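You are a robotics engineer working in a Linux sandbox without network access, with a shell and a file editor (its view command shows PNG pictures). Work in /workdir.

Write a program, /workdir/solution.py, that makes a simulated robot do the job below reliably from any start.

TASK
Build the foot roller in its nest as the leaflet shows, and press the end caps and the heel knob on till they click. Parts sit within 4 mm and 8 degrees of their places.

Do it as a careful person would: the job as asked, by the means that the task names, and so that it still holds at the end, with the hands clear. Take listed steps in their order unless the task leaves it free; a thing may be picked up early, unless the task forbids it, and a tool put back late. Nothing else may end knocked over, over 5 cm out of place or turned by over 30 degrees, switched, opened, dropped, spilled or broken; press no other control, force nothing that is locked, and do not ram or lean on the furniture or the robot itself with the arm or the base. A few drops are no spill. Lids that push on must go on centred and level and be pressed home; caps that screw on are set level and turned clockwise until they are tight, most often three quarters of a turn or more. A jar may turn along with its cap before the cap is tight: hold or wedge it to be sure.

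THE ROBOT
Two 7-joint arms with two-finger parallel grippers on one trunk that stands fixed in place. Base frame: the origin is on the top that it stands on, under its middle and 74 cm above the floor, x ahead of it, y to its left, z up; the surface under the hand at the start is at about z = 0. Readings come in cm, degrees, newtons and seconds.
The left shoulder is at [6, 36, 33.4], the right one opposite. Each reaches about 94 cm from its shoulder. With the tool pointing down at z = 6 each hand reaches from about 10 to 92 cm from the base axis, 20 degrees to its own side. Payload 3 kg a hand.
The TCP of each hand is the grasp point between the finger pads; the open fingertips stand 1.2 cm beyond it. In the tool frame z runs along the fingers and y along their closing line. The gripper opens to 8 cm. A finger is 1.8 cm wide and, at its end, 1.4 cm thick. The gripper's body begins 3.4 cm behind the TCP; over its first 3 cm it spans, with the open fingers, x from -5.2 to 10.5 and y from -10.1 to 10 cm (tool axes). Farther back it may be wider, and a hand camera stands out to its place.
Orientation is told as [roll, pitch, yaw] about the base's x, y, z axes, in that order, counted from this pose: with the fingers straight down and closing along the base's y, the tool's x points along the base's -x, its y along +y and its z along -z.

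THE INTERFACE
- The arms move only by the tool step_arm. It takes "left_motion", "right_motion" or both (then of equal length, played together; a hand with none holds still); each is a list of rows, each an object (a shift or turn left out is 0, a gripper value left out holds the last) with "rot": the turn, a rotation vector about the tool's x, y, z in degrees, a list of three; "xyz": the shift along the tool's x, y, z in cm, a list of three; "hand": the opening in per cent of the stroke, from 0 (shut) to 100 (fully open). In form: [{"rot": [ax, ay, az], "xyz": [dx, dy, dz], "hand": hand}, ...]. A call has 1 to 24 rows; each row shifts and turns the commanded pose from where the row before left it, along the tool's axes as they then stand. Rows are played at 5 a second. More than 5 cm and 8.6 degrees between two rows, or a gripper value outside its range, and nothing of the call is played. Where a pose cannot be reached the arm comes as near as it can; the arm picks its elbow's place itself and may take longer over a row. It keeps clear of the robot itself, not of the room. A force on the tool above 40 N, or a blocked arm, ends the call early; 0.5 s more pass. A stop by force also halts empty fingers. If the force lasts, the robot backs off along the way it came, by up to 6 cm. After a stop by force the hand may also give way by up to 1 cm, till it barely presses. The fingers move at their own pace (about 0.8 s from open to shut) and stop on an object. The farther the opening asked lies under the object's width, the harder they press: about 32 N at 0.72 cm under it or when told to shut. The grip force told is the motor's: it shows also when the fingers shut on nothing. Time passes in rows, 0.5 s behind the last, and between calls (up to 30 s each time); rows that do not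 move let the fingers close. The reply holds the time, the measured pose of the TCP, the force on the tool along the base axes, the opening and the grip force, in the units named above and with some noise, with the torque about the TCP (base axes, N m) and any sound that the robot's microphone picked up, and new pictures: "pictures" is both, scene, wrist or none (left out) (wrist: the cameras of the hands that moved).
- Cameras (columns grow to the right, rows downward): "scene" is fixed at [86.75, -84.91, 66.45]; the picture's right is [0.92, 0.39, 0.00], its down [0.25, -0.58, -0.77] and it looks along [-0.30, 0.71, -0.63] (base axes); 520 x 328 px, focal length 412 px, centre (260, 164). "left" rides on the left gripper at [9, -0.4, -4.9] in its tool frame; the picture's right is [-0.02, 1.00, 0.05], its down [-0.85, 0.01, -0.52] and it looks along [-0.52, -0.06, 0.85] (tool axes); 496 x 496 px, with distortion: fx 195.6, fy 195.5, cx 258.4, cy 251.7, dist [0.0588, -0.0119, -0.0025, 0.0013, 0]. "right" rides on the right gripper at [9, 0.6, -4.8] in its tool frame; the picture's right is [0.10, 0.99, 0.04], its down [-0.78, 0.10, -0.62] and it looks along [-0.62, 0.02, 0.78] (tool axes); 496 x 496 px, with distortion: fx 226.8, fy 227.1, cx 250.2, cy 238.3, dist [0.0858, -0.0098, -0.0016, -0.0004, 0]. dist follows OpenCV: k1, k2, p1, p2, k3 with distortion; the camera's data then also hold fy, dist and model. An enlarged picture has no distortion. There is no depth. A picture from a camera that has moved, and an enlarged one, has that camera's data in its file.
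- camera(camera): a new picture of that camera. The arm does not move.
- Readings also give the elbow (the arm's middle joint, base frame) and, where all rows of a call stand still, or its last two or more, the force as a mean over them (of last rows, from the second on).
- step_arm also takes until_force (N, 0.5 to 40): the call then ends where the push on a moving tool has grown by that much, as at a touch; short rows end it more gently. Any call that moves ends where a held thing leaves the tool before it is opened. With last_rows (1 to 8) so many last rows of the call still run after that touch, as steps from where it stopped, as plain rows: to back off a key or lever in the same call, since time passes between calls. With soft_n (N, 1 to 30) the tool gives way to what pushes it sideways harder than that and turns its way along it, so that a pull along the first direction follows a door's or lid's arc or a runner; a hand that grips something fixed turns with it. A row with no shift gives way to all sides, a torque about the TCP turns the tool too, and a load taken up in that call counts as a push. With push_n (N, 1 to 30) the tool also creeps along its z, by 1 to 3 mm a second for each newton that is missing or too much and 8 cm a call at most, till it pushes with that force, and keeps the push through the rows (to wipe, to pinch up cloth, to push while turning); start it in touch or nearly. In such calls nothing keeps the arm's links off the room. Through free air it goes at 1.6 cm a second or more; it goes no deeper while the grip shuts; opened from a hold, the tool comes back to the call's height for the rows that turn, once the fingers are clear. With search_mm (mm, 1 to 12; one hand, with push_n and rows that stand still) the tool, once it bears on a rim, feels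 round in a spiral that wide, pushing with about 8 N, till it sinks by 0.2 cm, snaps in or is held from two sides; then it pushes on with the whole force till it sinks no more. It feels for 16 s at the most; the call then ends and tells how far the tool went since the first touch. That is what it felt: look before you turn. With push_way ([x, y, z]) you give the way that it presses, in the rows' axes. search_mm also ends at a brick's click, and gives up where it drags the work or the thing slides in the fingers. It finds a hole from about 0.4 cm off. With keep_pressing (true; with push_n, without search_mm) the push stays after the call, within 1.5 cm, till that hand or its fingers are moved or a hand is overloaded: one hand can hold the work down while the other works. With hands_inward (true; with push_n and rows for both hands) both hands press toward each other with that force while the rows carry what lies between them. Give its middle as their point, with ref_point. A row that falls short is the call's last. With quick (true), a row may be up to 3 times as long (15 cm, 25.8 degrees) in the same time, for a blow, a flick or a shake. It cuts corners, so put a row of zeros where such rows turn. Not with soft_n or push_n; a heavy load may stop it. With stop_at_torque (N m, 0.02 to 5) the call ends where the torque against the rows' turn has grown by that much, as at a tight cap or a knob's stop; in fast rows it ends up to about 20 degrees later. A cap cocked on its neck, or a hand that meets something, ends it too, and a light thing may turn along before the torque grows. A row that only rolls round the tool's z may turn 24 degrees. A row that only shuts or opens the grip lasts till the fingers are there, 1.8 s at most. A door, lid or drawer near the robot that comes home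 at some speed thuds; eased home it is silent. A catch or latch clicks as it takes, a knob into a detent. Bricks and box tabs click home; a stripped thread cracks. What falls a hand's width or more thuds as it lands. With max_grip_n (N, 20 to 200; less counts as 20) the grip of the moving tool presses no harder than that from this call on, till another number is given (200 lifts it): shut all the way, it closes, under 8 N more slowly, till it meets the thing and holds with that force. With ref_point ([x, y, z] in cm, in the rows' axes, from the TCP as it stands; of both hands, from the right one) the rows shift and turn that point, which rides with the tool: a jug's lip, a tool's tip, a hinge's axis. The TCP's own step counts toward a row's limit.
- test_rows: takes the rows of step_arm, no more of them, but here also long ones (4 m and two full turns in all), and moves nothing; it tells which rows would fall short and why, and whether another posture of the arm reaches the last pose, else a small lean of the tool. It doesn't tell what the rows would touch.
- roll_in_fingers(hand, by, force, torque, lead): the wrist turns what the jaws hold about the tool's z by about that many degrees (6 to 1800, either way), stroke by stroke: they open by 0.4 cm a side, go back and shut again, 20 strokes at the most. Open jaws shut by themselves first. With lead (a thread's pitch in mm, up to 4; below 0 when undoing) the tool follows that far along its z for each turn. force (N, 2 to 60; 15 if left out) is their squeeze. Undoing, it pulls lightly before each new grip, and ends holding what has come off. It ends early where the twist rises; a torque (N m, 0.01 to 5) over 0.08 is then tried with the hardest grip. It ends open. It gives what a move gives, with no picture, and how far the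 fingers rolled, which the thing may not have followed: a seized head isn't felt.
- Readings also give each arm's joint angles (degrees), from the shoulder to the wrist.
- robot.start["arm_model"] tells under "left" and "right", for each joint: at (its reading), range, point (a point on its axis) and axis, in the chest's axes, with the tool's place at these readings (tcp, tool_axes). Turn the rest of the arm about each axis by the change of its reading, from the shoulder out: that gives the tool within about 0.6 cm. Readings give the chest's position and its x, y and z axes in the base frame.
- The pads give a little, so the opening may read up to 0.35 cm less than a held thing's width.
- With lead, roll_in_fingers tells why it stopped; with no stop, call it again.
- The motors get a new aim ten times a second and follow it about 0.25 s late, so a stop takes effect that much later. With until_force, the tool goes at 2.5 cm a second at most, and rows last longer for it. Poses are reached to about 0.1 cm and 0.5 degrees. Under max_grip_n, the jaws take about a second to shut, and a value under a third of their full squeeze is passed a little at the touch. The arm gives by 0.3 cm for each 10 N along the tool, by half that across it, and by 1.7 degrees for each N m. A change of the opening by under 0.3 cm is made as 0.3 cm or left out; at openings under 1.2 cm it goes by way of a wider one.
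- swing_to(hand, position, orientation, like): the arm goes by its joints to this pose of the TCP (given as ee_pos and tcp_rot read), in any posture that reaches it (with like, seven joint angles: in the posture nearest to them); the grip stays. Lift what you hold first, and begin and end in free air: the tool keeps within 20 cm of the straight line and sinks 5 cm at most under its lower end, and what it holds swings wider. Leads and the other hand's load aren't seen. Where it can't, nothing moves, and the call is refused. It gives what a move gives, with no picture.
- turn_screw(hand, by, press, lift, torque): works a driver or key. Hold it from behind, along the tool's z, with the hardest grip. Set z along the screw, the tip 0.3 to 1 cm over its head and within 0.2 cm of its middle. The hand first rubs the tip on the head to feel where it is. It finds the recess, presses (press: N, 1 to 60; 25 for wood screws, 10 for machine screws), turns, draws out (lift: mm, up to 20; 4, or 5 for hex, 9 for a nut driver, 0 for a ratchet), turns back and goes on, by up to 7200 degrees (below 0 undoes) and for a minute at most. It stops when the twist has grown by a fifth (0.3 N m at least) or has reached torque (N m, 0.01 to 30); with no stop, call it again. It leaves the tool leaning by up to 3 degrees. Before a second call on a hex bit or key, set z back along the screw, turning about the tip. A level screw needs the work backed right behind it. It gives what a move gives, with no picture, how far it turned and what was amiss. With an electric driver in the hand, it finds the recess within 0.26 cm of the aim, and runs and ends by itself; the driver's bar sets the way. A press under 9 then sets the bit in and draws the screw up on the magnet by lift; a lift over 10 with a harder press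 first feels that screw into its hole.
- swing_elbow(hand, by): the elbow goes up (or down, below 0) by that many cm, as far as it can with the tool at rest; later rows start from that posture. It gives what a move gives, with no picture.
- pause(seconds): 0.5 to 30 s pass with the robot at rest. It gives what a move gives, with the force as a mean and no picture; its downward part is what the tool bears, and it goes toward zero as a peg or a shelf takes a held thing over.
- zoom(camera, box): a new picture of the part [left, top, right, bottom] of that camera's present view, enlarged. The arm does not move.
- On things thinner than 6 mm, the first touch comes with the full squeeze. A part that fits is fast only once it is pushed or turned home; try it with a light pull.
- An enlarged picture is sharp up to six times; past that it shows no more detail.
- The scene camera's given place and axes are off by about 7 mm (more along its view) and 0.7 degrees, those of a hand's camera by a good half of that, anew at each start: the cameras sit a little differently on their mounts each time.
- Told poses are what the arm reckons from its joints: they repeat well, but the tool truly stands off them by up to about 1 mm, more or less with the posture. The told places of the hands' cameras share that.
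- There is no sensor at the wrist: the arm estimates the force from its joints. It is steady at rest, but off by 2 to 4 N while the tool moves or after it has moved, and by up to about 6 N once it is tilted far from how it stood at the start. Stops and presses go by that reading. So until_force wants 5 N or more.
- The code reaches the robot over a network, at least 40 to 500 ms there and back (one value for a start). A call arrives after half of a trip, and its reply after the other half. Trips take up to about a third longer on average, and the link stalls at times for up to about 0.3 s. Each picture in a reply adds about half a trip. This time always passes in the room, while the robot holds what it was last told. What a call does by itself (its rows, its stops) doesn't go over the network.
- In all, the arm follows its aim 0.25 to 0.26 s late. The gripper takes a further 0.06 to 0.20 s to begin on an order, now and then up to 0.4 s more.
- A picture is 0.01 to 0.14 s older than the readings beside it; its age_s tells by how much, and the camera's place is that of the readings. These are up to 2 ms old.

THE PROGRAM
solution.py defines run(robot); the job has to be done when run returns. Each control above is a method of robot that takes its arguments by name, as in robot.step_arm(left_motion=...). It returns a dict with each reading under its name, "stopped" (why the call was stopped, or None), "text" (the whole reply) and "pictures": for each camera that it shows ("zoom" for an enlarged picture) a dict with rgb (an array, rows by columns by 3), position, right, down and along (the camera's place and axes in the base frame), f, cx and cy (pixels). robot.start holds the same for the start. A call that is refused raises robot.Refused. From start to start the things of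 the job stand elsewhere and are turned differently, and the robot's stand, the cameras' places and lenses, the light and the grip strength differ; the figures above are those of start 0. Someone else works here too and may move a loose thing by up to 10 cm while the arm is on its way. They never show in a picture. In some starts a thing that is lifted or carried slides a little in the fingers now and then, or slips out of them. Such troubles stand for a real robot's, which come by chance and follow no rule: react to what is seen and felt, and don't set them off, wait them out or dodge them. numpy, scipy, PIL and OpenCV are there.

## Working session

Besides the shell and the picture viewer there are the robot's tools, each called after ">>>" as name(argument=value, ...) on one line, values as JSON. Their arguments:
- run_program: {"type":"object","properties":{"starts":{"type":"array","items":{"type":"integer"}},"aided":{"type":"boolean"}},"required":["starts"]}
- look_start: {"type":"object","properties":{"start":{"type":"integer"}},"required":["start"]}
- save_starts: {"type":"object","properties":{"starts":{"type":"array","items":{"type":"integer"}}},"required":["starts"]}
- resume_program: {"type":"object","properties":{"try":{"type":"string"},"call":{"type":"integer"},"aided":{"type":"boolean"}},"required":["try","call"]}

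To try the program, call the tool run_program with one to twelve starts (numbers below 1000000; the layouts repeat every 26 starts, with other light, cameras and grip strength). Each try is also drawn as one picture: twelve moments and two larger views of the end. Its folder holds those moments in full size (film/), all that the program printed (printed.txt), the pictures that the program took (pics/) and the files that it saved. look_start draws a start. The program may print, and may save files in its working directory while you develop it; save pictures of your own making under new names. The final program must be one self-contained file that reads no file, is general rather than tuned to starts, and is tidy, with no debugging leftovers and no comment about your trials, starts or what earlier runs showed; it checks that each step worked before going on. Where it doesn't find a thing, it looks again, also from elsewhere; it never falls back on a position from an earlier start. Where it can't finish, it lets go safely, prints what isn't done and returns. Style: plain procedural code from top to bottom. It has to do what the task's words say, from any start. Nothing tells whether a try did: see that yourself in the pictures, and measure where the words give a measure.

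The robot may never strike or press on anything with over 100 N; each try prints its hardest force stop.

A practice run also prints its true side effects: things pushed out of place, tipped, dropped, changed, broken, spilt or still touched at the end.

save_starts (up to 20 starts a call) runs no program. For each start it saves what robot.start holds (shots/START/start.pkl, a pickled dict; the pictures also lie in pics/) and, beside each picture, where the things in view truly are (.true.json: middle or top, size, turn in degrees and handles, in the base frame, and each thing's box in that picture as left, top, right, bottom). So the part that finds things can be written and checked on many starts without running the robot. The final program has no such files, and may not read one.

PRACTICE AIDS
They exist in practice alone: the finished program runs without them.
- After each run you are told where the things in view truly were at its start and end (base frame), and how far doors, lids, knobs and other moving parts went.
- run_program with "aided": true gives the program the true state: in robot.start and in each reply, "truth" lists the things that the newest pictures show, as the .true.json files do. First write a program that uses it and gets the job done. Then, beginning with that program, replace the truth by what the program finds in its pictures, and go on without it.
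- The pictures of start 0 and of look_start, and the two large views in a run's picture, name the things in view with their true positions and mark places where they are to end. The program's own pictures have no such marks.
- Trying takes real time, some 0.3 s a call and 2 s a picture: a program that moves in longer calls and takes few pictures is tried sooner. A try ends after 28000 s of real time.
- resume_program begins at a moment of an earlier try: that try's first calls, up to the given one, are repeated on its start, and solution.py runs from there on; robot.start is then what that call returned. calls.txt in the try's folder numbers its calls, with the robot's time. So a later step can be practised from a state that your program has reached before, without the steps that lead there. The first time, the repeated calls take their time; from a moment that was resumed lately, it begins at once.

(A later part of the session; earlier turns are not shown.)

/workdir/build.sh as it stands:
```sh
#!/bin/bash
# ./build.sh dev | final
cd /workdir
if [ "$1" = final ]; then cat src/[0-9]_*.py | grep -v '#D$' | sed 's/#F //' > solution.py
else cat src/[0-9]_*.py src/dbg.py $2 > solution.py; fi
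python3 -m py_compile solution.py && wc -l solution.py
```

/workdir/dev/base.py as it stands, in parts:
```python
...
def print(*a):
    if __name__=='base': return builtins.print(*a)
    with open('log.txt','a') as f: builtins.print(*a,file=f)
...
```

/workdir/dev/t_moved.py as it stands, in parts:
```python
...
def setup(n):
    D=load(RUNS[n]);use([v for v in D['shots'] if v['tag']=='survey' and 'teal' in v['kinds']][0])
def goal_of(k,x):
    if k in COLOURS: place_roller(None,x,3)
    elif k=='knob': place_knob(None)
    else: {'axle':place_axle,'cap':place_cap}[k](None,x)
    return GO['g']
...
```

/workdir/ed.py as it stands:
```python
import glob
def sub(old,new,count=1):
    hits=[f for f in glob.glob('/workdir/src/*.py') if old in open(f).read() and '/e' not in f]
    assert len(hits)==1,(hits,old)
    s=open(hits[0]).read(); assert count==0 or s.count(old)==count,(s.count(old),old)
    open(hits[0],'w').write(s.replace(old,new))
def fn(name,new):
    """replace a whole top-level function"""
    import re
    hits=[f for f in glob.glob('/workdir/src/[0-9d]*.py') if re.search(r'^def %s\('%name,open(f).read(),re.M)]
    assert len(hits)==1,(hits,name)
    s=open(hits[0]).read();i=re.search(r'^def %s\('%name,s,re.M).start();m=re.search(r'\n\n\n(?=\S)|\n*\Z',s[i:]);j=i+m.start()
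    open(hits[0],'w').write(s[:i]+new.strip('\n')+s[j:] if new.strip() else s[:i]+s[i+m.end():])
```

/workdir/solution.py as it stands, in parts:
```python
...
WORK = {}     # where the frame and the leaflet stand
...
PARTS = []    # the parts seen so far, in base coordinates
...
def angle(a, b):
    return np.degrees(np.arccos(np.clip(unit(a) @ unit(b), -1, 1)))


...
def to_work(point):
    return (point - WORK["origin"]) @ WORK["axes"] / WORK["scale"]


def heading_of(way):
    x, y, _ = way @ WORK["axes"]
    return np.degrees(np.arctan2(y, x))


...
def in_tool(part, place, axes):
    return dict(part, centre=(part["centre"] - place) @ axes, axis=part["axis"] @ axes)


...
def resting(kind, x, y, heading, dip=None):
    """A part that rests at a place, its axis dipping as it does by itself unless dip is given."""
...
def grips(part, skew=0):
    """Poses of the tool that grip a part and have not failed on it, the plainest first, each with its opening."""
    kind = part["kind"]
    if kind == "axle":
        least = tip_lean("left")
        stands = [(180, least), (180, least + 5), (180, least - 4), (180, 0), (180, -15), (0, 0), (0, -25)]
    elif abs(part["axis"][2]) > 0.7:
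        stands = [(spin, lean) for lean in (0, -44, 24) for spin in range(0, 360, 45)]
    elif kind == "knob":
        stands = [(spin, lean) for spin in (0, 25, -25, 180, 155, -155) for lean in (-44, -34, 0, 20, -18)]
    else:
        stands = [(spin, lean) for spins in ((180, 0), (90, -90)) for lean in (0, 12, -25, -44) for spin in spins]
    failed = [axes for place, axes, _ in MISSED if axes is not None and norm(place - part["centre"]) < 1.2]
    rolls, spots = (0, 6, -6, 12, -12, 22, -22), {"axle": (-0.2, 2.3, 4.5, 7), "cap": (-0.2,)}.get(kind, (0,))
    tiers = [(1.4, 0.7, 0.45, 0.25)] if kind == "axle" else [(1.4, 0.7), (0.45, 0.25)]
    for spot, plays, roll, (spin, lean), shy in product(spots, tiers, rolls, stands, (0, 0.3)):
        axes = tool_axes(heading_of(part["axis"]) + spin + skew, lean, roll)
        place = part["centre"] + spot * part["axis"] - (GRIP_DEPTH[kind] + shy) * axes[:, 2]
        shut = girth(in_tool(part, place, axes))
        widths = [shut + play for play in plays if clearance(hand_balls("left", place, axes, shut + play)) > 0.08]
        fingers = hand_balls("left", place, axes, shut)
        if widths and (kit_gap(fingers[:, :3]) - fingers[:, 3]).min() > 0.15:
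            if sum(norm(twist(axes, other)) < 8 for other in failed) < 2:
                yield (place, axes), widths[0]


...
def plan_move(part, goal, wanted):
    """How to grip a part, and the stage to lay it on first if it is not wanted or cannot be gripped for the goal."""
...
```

View /workdir/v/a.png

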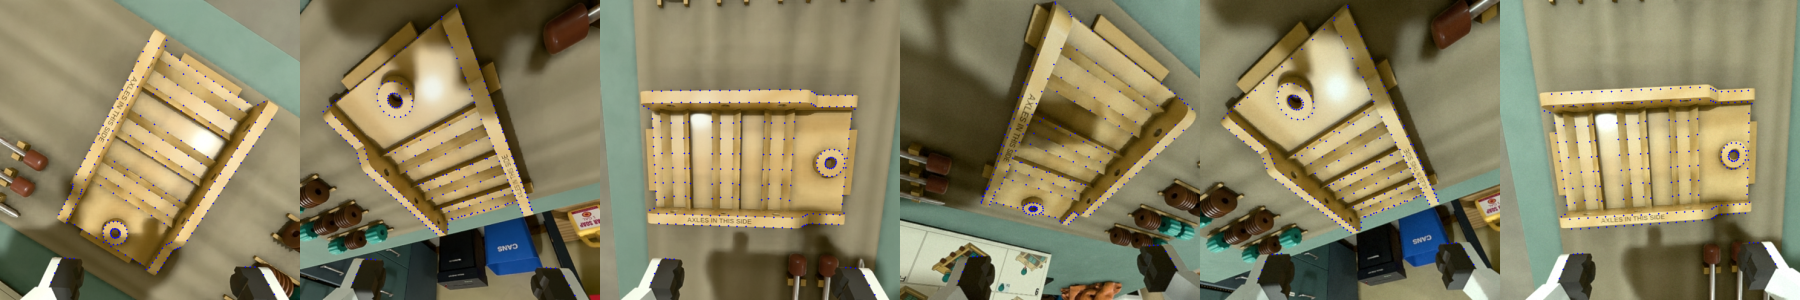

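```bash
cd /workdir && cat dev/t_moved.py; cat mkres.py; cat src/e11.py
```

```text
exec(open('lib.py').read())
from multiprocessing import Pool
GO={};OFFSET=np.zeros(3)
def fetch(robot,kind,goal): GO['g']=goal
def survey(*a): pass
RUNS={int(r.split('start')[1])%26:r for r in open('dev/full.txt').read().split()}
def setup(n):
    D=load(RUNS[n]);use([v for v in D['shots'] if v['tag']=='survey' and 'teal' in v['kinds']][0])
def goal_of(k,x):
    if k in COLOURS: place_roller(None,x,3)
    elif k=='knob': place_knob(None)
    else: {'axle':place_axle,'cap':place_cap}[k](None,x)
    return GO['g']
def one(n):
    setup(n);out='%d yaw %.0f at %s'%(n,-heading_of(X),WORK['origin'][:2].round());ALL=list(PARTS)
    for k,cnt in KINDS:
        rng=np.random.default_rng(n);done=0
        while done<cnt:
            c=[p for p in ALL if p['kind']==k];p=c[rng.integers(len(c))];a=rng.uniform(0,6.28)
            PARTS[:]=[q for q in ALL if q is not p and not (k in('cap','knob') and q['kind']=='axle') and not (k=='knob' and q['kind']=='cap')]
            x,y=to_work(p['centre'])[:2]+rng.uniform(6,10)*np.array([np.cos(a),np.sin(a)]);h=rng.uniform(0,360) if k!='axle' else 90+rng.uniform(-40,40)
            m=resting(k,x,y,h)
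            if x>12.5 or in_frame(x,y) or clearance(part_balls(m)+[0,0,.5,0])<0: continue
            done+=1;PARTS.append(m);t=time.process_time();plan,stage=plan_move(m,goal_of(k,ROWS[done%3]),True);t=time.process_time()-t
            if not plan: out+=' | %s(%.0f,%.0f) h%.0f base%s %.0fs'%(k,x,y,h,m['centre'][:2].round(),t)
    return out
if __name__=='__main__':
    KINDS=[(k,int(c)) for k,c in (a.split('=') for a in sys.argv[1:])]
    for r in Pool(2).imap(one,sorted(RUNS)): print(r,flush=True)
# python3 mkres.py run t 'python body of build'  -> src/e11.py, prints the call number
import sys,pickle,base64,zlib,numpy as np
run,t,body=sys.argv[1],float(sys.argv[2]),sys.argv[3]
D=pickle.load(open(f'runs/{run}/shots.pkl','rb'));v=[s for s in D['shots'] if s['t']<=t+.05][-1]
E={h:{k:(np.zeros_like(x) if k=='rgb' else x) for k,x in e.items() if k!='tints'} for h,e in D['EYE'].items()}
W=dict(v['WORK']);W.pop('lost',None)
blob=base64.b64encode(zlib.compress(pickle.dumps(dict(WORK=W,EYE=E,ARM=D['ARM'],HELD=v['HELD'],PARTS=v['PARTS'])))).decode()
open('src/e11.py','w').write(f'''

def run(robot):
    import base64,zlib
    S=pickle.loads(zlib.decompress(base64.b64decode("{blob}")))
    for k in ('WORK','EYE','ARM','HELD'): globals()[k].update(S[k])
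    PARTS[:]=S['PARTS']; note(robot.pause(seconds=0.5))
    for h in HANDS: ORDERED[h]=pose(h)
    def go(robot):
        {body}
    print(guarded(robot,go)); withdraw(robot); final(robot)
''')
print([l for l in open(f'runs/{run}/calls.txt') if l[0].isdigit() and float(l.split()[1])<=t+.05][-2:])


def run(robot):
    import base64,zlib
    S=pickle.loads(zlib.decompress(base64.b64decode("eJzt13l4FeW9B/BACIva64ILoCwu0AgoImrFCnMEMUhYo1ZtQQyQkGA2Q1LBpS5IABsF5KBULVpRRIpcxFZAaSdK69ZWEG1B68Iqq4JVsCLLPTknUMUQ4nP/uPePz+fhyZl35szM9/297ztzuKPe1Mb1kuJui6aW17u6X0Z6tHKrfmFx7vDcgmj5iQWl+UWjzx48tLA46+z80ryS3Mzi4szR0fKjBhdnDS0sGFlSXDq0JDolWp4S/2a0vEHBsMRXpkTTk8ZGu9cZEh0XzYimptdJTx4bzWlQnjKsZHRRVuUpdbMvjE4YnziaXF7n4mjfvn177YuJ/0lPKokOmdC9yfjNDwyZs6hXZND2q1rsbnVsxX+tXH/3yx1WBdHY4fJ6maOyRkZz6uc0qrxZzpEHbpWeXBbNaTyhe899nfskP99mYzD7hrbnXL53XZhUpaod7K06nnQIX1dm2bctcbuUkUMz87KiOfXK61duZRbHupFzzLc7knP8d7vRvWHdZ+a8/cCe2GXKYt8qb5CXlZmdl1VSXfKx8dxNThnUtPSV5yORW36QffJPOv2oYn+eyhw19ff9DnNnDf3H5qD5TUUr5uavPtDfqnaw//ih+puwPd7fsmhpeXKPa3vE50S9vKzskvhWw6LCkbkluYUFNcTPWNhi7JaOaZEnirocsWJG68jYLQMWtujRNZIoY2x25dTU+ZN/sOqsSY/NCi4cfmlu4fZtwZiKN37T4/kZYWLMhxXeVNOtP/1pt64b390ctBt34rtvfjkl3LHovXv2ZK2uGsHMvMKC4TWcfczNF/y269Wrg0cvbv/OQx8/E1ZsnR7b2py4dZ3saFokb9GvYh4qrzt0VKxVuD1esFhrdKyVf1l2pdiMqGzlPZ9o1RuWO7K67qYk7pn6TruspmuuWRCctmdn6apHJocdCmbUWZySEWSee9U5bZ/udGAMEz3ILxyWlRctr1+cOSw3M7aRkjk8a/DIaFow+5Q5DTu22VSeXDx8yHfv1md75b/05HHxGVva8ZtL79bqll63pO5H1jxLAAAAAAAAAAAAAAAAAAAAAAAAAAAAAAAAAAAAAAAAAAAAAAAAAAAAAAAAAAAAAAAAAAAAAAAAAAAAAAAAAAAAAAAAAAAAAAAAAAAAAAAAAAAAAAAAAAAAAAAAAAAAAAAAAAAAAAAAAAAAAAAAAAAAAAAAAAAAAAAAAAAAAAAAAAAAAAAAAAAAAAAAAAAAAAAAAAAAAAAAAAAAAAAAAAAAAAAAAAAAAAAAAAAAAAAAAAAAAAAAAAAAAAAAAAAAAAAAAAAAAAAAAAAAAAAAAAAAAAAAAAAAAAAAAAAAAAAAAAAAAAAAAAAAAAAAAAAAAAAAAAAAAAAAAAAAAAAAAAAAAAAAAAAAAAAAAAAAAAAAAAAAAAAAAAAAAAAAAAAAAAAAAAAAAAAAAAAAAAAAAAAAAAAAAAAAAAAAAAAAAAAAAAAAAAAAAAAAAAAAAAAAAAAAAAAAAAAAAAAAAAAAAAAAAAAAAAAAAAAAAAAAAAAAAAAAAAAAAAAAAAAAAAAAAAAAAAAAAAAAAAAAAAAAAAAAAAAAAAAAAAAAAAAAAAAAAAAAAAAAAAAAAAAAAAAAAAAAAAAAAAAAAAAAAAAAAAAAAAAAAAAAAAAAAAAAAAAAAAAAAAAAAAAAAAAAAAAAAAAAAAAAAAAAAAAAAAAAAAAAAAAAAAAAAAAAAAAAAAAAAAAAAAAAAAAAAAAAAAAAAAAAAAAAAAAAAAAAAAAAAAAAAAAAAAAAAAAAAAAAAAAAAAAAAAAAAAAAAAAAAAAAAAAAAAAAAAAAAAAAAAAAAAAAAAAAAAAAAAAAAAAAAAAAAAAAAAAAAAAAAAAAAAAAAAAAAAAAAAAAAAAAAAAAAAAAAAAAAAAAAAAAAAAAAAAAAAAAAAAAAAAAAAAAAAAAAAAAAAAAAAAAAAAAAAAAAAAAAAAAAAAAAAAAAAAAAAAAAAAAAAAAAAAAAAAAAP4fmXpeSmIj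WhIdUl5/aGZ+VnFmNKdzeb2Swrxh0Zz6OY3Sk8ZGc44cF82IpqbXSU+ONRpP6N4kY2GLsVs6pkWeKOpyxIoZrSNjtwxY2KJH10jldao5Kz25LH5ez4/HPNpu3GOzgsUpTzzw6Lubg/l9T/q069Wrg782ffeR4u3bgi8GXPHpvn9NCcdPWvBAsPmZcNLkqfkN5s8Ij7nhxXYrslYHz/731SdH3tkcVt6nLFqekpNZMGxk9LZoak7nQ4e9sTJjUXrk+Llpq28+vk0ku9LMzocNmyjN9vBQ1Rt2X+83d+/bFrTc0vqYomkDg/3797erjsfDpkVa7nh54sDUneNiqYtzh+eU1FDdeOB5fSLxKh/bteLMgRNf3jEr8r8OXHU8OMzxgwOXlqcU5WUOzaoh8a2Vtd3VKlKavbDZC63+Et7dMPukS285riKeuEktZkRYNSPCqhkR3t1h86Nrtm0Ldj3481O77ro/nLGt418bzp4bvjEm57VrH3giOP2z1/9wSvbq8IrJeyYPf3tzEJ/BKVnFxYXF1eSsn8h5TtD2wrfvS34nbL7h71cuf+qlYPCvBoxae+vKcHtu09LcM/4Y3v/psW8/fOtbwfapzf70WJf3qq46pDCz+FCr4ZjyutnnRSeMT+xLzjm+b9++vfbFxP+kJ8UuMKH7UfnRTy9ennxn1+M/nBYfxdKcibFJW96wqHBkbkluYUENpV2yI3XgxLqXRxKToktFfIxadY8koh1uKr394aojpzw9P/zhYxPmrd60LZjzzMrBP+/3i/gQl9cbVnhTTbf+eG7rdWOmbwmWFw5u8GbTZ4MOBTPqLE5ZVVWVzLzCguE1nH1x37cmD9z7UfD1RUVvjl8+Pfh6YP6f987fEr91ztVpkeHb410przt0VDQtkj9vf2t0rFW4pFOlWG0rW8O3/jXmb7G8uSOr62xK4o6pv76jzctlTy0I5lb2scUD4asvLLy3/vafBLuf/mx5nyH9D8z7RP78wmFZedHy+sWZw3IzYxspmcOzBo+MpgWzT5nTsGObTTlZ37lTn+2V/9KTx0Vz8iZ0S+p+ZM0rCQAAAAAAAAAAAAAAAAAAAAAAAAAAAAAAAAAAAAAAAAAAAAAAAAAAAAAAAAAAAAAAAAAAAAAAAAAAAAAAAAAAAAAAAAAAAAAAAAAAAAAAAAAAAAAAAAAAAAAAAAAAAAAAAAAAAAAAAAAAAAAAAAAAAAAAAAAAAAAAAAAAAAAAAAAAAAAAAAAAAAAAAAAAAAAAAAAAAAAAAAAAAAAAAAAAAAAAAAAAAAAAAAAAAAAAAAAAAAAAAAAAAAAAAAAAAAAAAAAAAAAAAAAAAAAAAAAAAAAAAAAAAAAAAAAAAAAAAAAAAAAAAAAAAAAAAAAAAAAAAAAAAAAAAAAAAAAAAAAAAAAAAAAAAAAAAAAAAAAAAAAAAAAAAAAAAAAAAAAAAAAAAAAAAAAAAAAAAAAAAAAAAAAAAAAAAAAAAAAAAAAAAAAAAAAAAAAAAAAAAAAAAAAAAAAAAAAAAAAAAAAAAAAAAAAAAAAAAAAAAAAAAAAAAAAAAAAAAAAAAAAAAAAAAAAAAAAAAAAAAAAAAAAAAAAAAAAAAAAAAAAAAAAAAAAAAAAAAAAAAAAAAAAAAAAAAAAAAAAAAAAAAAAAAAAAAAAAAAAAAAAAAAAAAAAAAAAAAAAAAAAAAAAAAAAAAAAAAAAAAAAAAAAAAAAAAAAAAAAAAAAAAAAAAAAAAAAAAAAAAAAAAAAAAAAAAAAAAAAAAAAAAAAAAAAAAAAAAAAAAAAAAAAAAAAAAAAAAAAAAAAAAAAAAAAAAAAAAAAAAAAAAAAAAAAAAAAAAAAAAAAAAAAAAAAAAAAAAAAAAAAAAAAAAAAAAAAAAAAAAAAAAAAAAAAAAAAAAAAAAAAAAAAAAAAAAAAAAAAAAAAAAAAAAAAAAAAAAAAAAAAAAAAAAAAAAAAAAAAAAAAAAAAAAAAAAAAAAAAAAAAAAAAAAAAAAAAAAAAAAAAAAAAAAAAAAOD/kalLTkpsREuiQ3JuzJmYU5xTP6dRetLYaM6R46IZ0dT0OunJsUbjCd2bLNmROnBi3csjN3Y5YsWMeV0q4ie26h6Jn/vds9KTy+Ln9WxTNOW37Z6eH579bkb7OtO3BP+4NLXV1D0fBSe+Mint603bgsfzj71nXtNng55l5yw64Z3pwR2fdDj67p/8ItzZ64x+S1JWBZ8/sHL12vlbwsr7xC55x23R1JzOh44Zj1eUHjl+btrqm49vE8muNLPzYWMmCrE9PFStht3X+83d+7YFLbe0PqZo2sBg//797arj8ZhpkZY7Xp44MHXnuGispjVHndcnkrGwxdgtx3atOHPgxJd3zIr8r6NWHQ8Oc/zgqKU5vz501sqIAxae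FonEN1YGiXbjinjWJrUY/6Bq/MOq8Q8PM/5B1fiHVeMfxO80+7t3qp9IeM7lFQNvmZ/6UHB538/bnt13cfhA0uwX53UbHDRvNr8guO/F8JwnnvxDqx+8Gv4lddOMa6Yvjfc+59nqe7xwQvejFj+9/OI23W7t2n3mw/ERKS0tT74ko080Pv9if8rrZpZEv3t6g0ScCytnYZdePSKVZWox9oTIztjqebm0Q0V8Pu68LtHesTt4oig2C8ZcHukZm61zX03M0/KU4syC4VnVXT29bqKsRfExvGNYRdVnJP5ZcU1F1Wek2uNJTaq+l1X98Tsiifb12Yl2qxFV1xtUlauoMLeg2l7vH+5ZWyu7u+Wkqvt1i3Sq9Fwkcqj98ck/oFWkZWWh9kYilWU74kf9q77XIZKoY9dEfRr0T8y/UWmR+PKee1bkr5Xapx1yf7xdkB6JFTt14NFtEvd765JEf+pljsodWWN3Dl41y97fF7MtDOfeOO3OmeuDCxtsXXzdpA0H1tq25Yv73Tzv2fDU1r8645ZL5gWXXHnp5yv/uS0c+XnrL17Z8X7Q8cEV0weVbQ2uGzjqpNF1HwqeXtrts/ezPg57rhs7ZNoDfw+6vZLXvkXrdUGvu+6ft/OtfwZflu26tvytrUHze5LKp9zWJ/johJV/WH3BRUGjiXef+2JKRjj/sq6T9sYeS/Hu1B+Zlzssq9oOVc3Kmh8Jhxa/fHLJ0KJqrr3/ERGveN5/nrzxmT2jakY3KikszBucOaradP95WIx+btDyyvKOSxrRtkVqs7DtFwu/+NuPLgqvSlvV+8kezcIuV9y1sLK7p3QoWfBkSkZQMXHyXTvOvyiY32ji7GWx9rEj4uWIL+7SnImxZTqiQ52kpEMXJD7dVhxXFXZ3mAi/K4i/7U67LnJLfMcTQfyt8uu+VdO1abxTIy6o/tL/p2t0RJdDhDrEAq04xAI9sD/RPj6xEI/oVhFfSEH/yJrYMkvLbJt4kE29JBGif//Ewutd9UBrEFRUfqTVSa95/5w+VQu0a0X8+FM9Ep259DCdOXieVi3PYED77DGP1/t9eNvem1ddvW7bgeV5/St/u/+1lY+Gzy/oOmh276yw2dxbbqy7e1vQdm3nlg9fvDhcNOjjE5Pf3BaU3vpCvxdv6xPO+Xtu14fXbAl+3OiVvZ2eWhhMve+CZUtf+zAcmD1yeoczF4cpp5Yu7Bn7/mVLFk3NeLpTWP+Hp4ZrYssz8dk2PO3f/d7YVzUfR6TXOBNrsQqrFb90RrWX/tbK/EaJ44/IpxI/NEZcW/2pB5Zk/sn9413oVxb0u+jCtsGyfzVbVh7r4p0/u6H5L89vGwy+sWxzZck/uD1+PLx7z8RHLowt2aOvih8P959f9Q6t17NH70tjL9H44iyvd0NuwbBoefLQzKJoef2hWQUlxdW99vZ3ZOW0JmVLg1cO/PL5+tppk28atDao8WG+/+TX10yauzUWZP/JqdfOavJ89MYw8WYbObSw8tan5pzRvWH3L3/Z9vYlnwbRstglSkeWp/S/JOPKK6KDoqmVD5T7YgUrTxlSXHhTQXTEpBoLv+T9oGztTemRBsds/WHzSQ0jXY4p2fuT1UckCv9gjadOnnrGshs3rgtyhvzjyLzOG8Pmy4b/7LIrRse7OmJ65anxqH976fYxY17akIhaXj87t6Qka1g0LdIk0cf0pLJo6YHQ9UqyMvMOl7nZ268vfO7nvSMz03/50YP3bAxufW/Z0sjEI2uT+Z4P15w6o+H64N6fr8+Y33xj+FT00rV7O0UOzvzFsbe/9VTepkTmEb+P7f9P3jrfyDtiYeWfmtPmR1u8cF1On8jr7y2/eMG0L8O3eozImHpZrdJe8fj0L1MbrQ+OSluytkMs7dLdK67KqDciPCjtCTOb/qbp+5urTVv3m2mfPHza9KXrNvQf1Dey6bc//dMnhUdVFKVkLeixqlbzYdINX5/6ZeP1wW9HL935cuON4dnZe666YVLWwbVdMCFy94IBH1ebNvlbcyFzVF7W4ebCsucaNpzftVdkSTir3ZRPT4rM6r529Lnv1irvj5ovmnxly/VB20unXDCp0cbw6g195n626NaDq9vy3w3qds7d+o2847/X+Be82mHCPy+5PPLrbru6bVn+Sdip7LmkTWtrlfDOP3Y+5evl64J/j3yk2ZG9N4Y9bzhzxJnLhh+cMGlgy9NzH/nWbN3/BPnW6qrN+P9ibN7U+zr1inS9sO/491c1rFifcdy01rWr53WdLvvHG7HnQbM35tbrEXse7B01aOZDJ9xwcNpXrl8zf2n21mrT1vmeaT8+cc2jeZ3SI8Pv6HPqLXecUHH90eM7PT69VmvrvU3p/8zeuy5498MfHn1Pm43hsqnX/37x9PyD0x7Vbtu5Rx29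odq0db/nk2D8sAs/SW7dO7Jg5ee/+yKlZcUVGxqf9djuWtV2QNKY08+IPQl+PCnp1G6xJ8EJZ9fp0Gh644PTvn7lfSU3zqt+JnxzbY3Yevi0T8w5v7hl/Z6Rx1uMbp+xaV+wIumKjF7ja1Xb49LOPf03wfrg3K2XnXH+JxvCD7q/3vX0N4oOTvv5o1Mu/uj0LdWvrFqM/m/OWvh2/V2XRfat//j0uy5oXLEnu2VFVkatEh794J3z+r0We3f9blL7c6/aGOY3feSr0uHXH5wwf2P9srPu/9ZcrajuvVWb0f/Zi/O3XLs7LdLrnImjWv7hlIqcXUMmf/JmrUZ/xoz7Pnj883XBrl53jfy8w8awYbsvJ22o6HLwk7VT2c7LhvxuU7Vpv+9bK+ee/NP27OoZ2VnQ7pnTZp1W0ff6aW3P61+r2va697w/fvbBuqDrX168ZWa3jeGWf2fd9dZbmQen7b0n9RfFX1Wf9vu+teqv7vLVzI8uj3TJndh0+po2Fde0vnltww9qVdsn3zujwSmxlbW9bM7CjrGVtXn2ta2vfOc7c3Xp1MIjFp22odq033dljT751TFDF/eI/LlZRfuM8/aGg4J9078aV6va/i5leMfKtO89vOi1nrG06/7r3XbRh74zE57ukLvomVsOsbImHj5h7opVMwcs6hfZ+Ez0qL/vbFaxbvTM8uy3a5Xwqw23Dn6pxfrwjue6/fjKIzYGL98ceeWTkisOTjgpGv5gxBOHeKvWImH+veMfKzqmZyRp1w33PjLz3Iofr+hw78ATvgpqkXD+zH8VDnpkczjn/vnJr/95dVh8ZvP2nXq2PnjE5/x+5i+mvPR+1U/s75Otwfmrms2/q0/ktPdferHXT1tXLEna1yW4plbVyzz+uK8H7V0Xvnp3y3FT22wM9o0/ZV2zId/5xffckpuWXXtv9dWL/Y+loHDI4X43zdpV5519BR0jW0c06JQ6/7zIhydvSm/VdHdt6rdqZd01s/d8Eq6+/d6TXrjtT+GU7nc9O/Sdtw/O+OCw2x5+s/22qvpllZ79P80JIRs=")))
    for k in ('WORK','EYE','ARM','HELD'): globals()[k].update(S[k])
    PARTS[:]=S['PARTS']; note(robot.pause(seconds=0.5))
    for h in HANDS: ORDERED[h]=pose(h)
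    def go(robot):
        HELD.clear(); review(robot, []); return any(place_knob(robot) for _ in range(3))
    print(guarded(robot,go)); withdraw(robot); final(robot)
```

```bash
cd /workdir && cp dev/full.txt dev/full_old.txt && (cat dev/full_old.txt; ls runs | grep -E '^(041|043)' | grep -v start117) | tr ' ' '\n' > dev/full.txt; export OMP_NUM_THREADS=1; timeout 560 python3 dev/t_moved.py axle=5 knob=3
```

```text
0 yaw 2 at [ 62. -16.]
1 yaw 1 at [ 61. -23.]
2 yaw 55 at [55.  1.]
3 yaw 41 at [53. -4.] | axle(-20,6) h81 base[ 34. -13.] 15s
4 yaw 32 at [56. -8.]
5 yaw 4 at [ 62. -20.] | axle(-20,23) h94 base[41.  1.] 15s
6 yaw -2 at [ 59. -19.]
7 yaw -44 at [48. -3.]
8 yaw 4 at [ 63. -22.]
9 yaw -57 at [49. -8.]
10 yaw 51 at [54. -3.]
11 yaw -40 at [54. -1.]
12 yaw 38 at [55. -2.]
13 yaw 10 at [ 61. -10.]
14 yaw 4 at [ 57. -14.] | axle(-24,26) h103 base[32. 10.] 17s
15 yaw -5 at [ 53. -21.] | axle(-22,21) h83 base[33.  0.] 16s | axle(-23,17) h83 base[32. -3.] 16s | axle(-20,13) h95 base[34. -7.] 16s
16 yaw -47 at [55. -2.]
17 yaw 15 at [60. -3.]
18 yaw 8 at [ 62. -13.]
19 yaw 15 at [60. -5.]
```

```bash
cd /workdir && cat > /tmp/e.py <<'E'
from ed import *
sub('''        stands = [(180, least), (180, least + 5), (180, least - 4), (180, 0), (180, -15), (0, 0), (0, -25)]
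''','''        stands = [(180, lean) for lean in (least, least + 5, least - 4, 0, -15)]
        stands += [(0, 0), (0, -25), (0, -44), (180, -44)]
''')
E
PYTHONPATH=. python3 /tmp/e.py; grep -h ' cpu' runs/043*/log.txt | tr '\n' ';'; for r in runs/043*; do echo "$r $(stat -c %y $r/solution.py | cut -c12-19) $(stat -c %y $r/log.txt | cut -c12-19) $(ls $r/pics/*.png | wc -l)"; done; cat > /tmp/l.py <<'E'
__name__='x'
exec(open('dev/t_moved.py').read())
__name__='__main__'
def f(a):
    n,x,y,h=a
    setup(n);PARTS[:]=[q for q in PARTS if q['kind']!='axle']
    m=resting('axle',x,y,h);PARTS.append(m)
    t=time.time();plan,stage=plan_move(m,goal_of('axle',-6.0),True)
    o,A=WORK['leaflet']
    return a,to_work(o).round(1),round(heading_of(A[:,0])),'front',((m['centre']-o)@A).round(1)[:2],plan and (plan[0],in_tool(m,*plan[2])['centre'].round(1),round(angle(plan[2][1][:,2],-Z))),bool(stage),round(time.time()-t)
for r in Pool(2).imap(f,[(n,-19.4,12.4,90) for n in range(20)]): print(*r)
E
export OMP_NUM_THREADS=1; python3 /tmp/l.py
```

```text
1728.6 cpu 142.02;1621.4 cpu 124.68;1529.2 cpu 187.67;1578.9 cpu 94.1;1565.0 cpu 90.86;1595.2 cpu 124.08;runs/043_start117 21:27:31 21:55:57 115
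runs/043_start132 21:28:03 22:03:04 97
runs/043_start133 21:27:31 21:55:47 118
runs/043_start136 21:27:31 22:01:08 100
runs/043_start138 21:27:31 22:04:27 90
runs/043_start140 21:28:04 22:05:11 94
(0, -19.4, 12.4, 90) [-28.9  12.4  -0.8] 2 front [ 9.2 -0.3] ('left', array([-0.2,  0. ,  0.7]), 10) False 3
(1, -19.4, 12.4, 90) [-26.2  -2.3  -0.3] 3 front [ 7.2 13.9] ('left', array([-0.2, -0. ,  0.7]), 11) False 3
(2, -19.4, 12.4, 90) [-32.4   8.2  -0.7] -12 front [11.4  6.5] ('left', array([-0.2,  0. ,  0.7]), 9) False 3
(3, -19.4, 12.4, 90) [-25.3  -0.8  -0.5] -11 front [ 3.2 14.1] ('left', array([14. , -0.1,  0.3]), 6) True 9
(4, -19.4, 12.4, 90) [-27.1   9.6  -0.4] 6 front [8.1 2.1] ('left', array([-0.2,  0. ,  0.7]), 6) False 3
(5, -19.4, 12.4, 90) [-29.9   8.1  -0.1] -6 front [9.5 5.1] ('left', array([-0.2, -0. ,  0.7]), 9) False 3
(6, -19.4, 12.4, 90) [-25.1   7.9  -0.4] 2 front [6.  4.4] ('left', array([-0.2, -0. ,  0.7]), 12) False 3
(7, -19.4, 12.4, 90) [-28.7  -0.2   0. ] 9 front [11.1 11.1] ('left', array([-0.2, -0. ,  0.4]), 9) False 3
(8, -19.4, 12.4, 90) [-26.1   4.8  -0.2] 11 front [7.9 6.1] ('left', array([-0.2, -0. ,  0.6]), 15) False 3
(9, -19.4, 12.4, 90) [-27.6   4.1  -0.3] 12 front [9.9 6.5] ('left', array([-0.2,  0. ,  0.4]), 9) False 3
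(10, -19.4, 12.4, 90) [-24.9   3.6   0. ] -1 front [5.4 9. ] ('left', array([ 4.1,  1.5, -0.1]), 18) True 11
(11, -19.4, 12.4, 90) [-29.4  -3.3  -0.1] -11 front [ 6.6 16.8] ('left', array([-0.2, -0. ,  0.7]), 15) False 3
(12, -19.4, 12.4, 90) [-26.8   0.5  -0.7] 1 front [ 7.7 11.9] ('left', array([-0.2, -0. ,  0.7]), 0) False 3
(13, -19.4, 12.4, 90) [-25.9   9.5  -0.1] 4 front [6.6 2.5] ('right', array([-0.2, -0. ,  0.7]), 12) False 3
(14, -19.4, 12.4, 90) [-27.1   7.1  -0.2] -5 front [7.  5.7] ('left', array([-0.2, -0. ,  0.7]), 11) False 3
(15, -19.4, 12.4, 90) [-23.5  12.   -0.5] 2 front [3.9 0.2] None False 18
(16, -19.4, 12.4, 90) [-27.2   4.5  -0. ] -6 front [7.1 8.8] ('left', array([-0.2, -0. ,  0.7]), 11) False 3
(17, -19.4, 12.4, 90) [-30.3   3.5  -0.3] 0 front [10.7  8.6] ('left', array([-0.2,  0. ,  0.4]), 9) False 3
(18, -19.4, 12.4, 90) [-27.7   3.5  -0.6] 3 front [8.5 8.3] ('left', array([-0.2,  0. ,  0.4]), 9) False 3
(19, -19.4, 12.4, 90) [-24.8  10.1  -0.1] 5 front [5.4 1.7] ('left', array([-7. , -0.1,  0.6]), 12) True 9
```

```bash
cd /workdir && ./build.sh dev
```

```text
1867 solution.py
```

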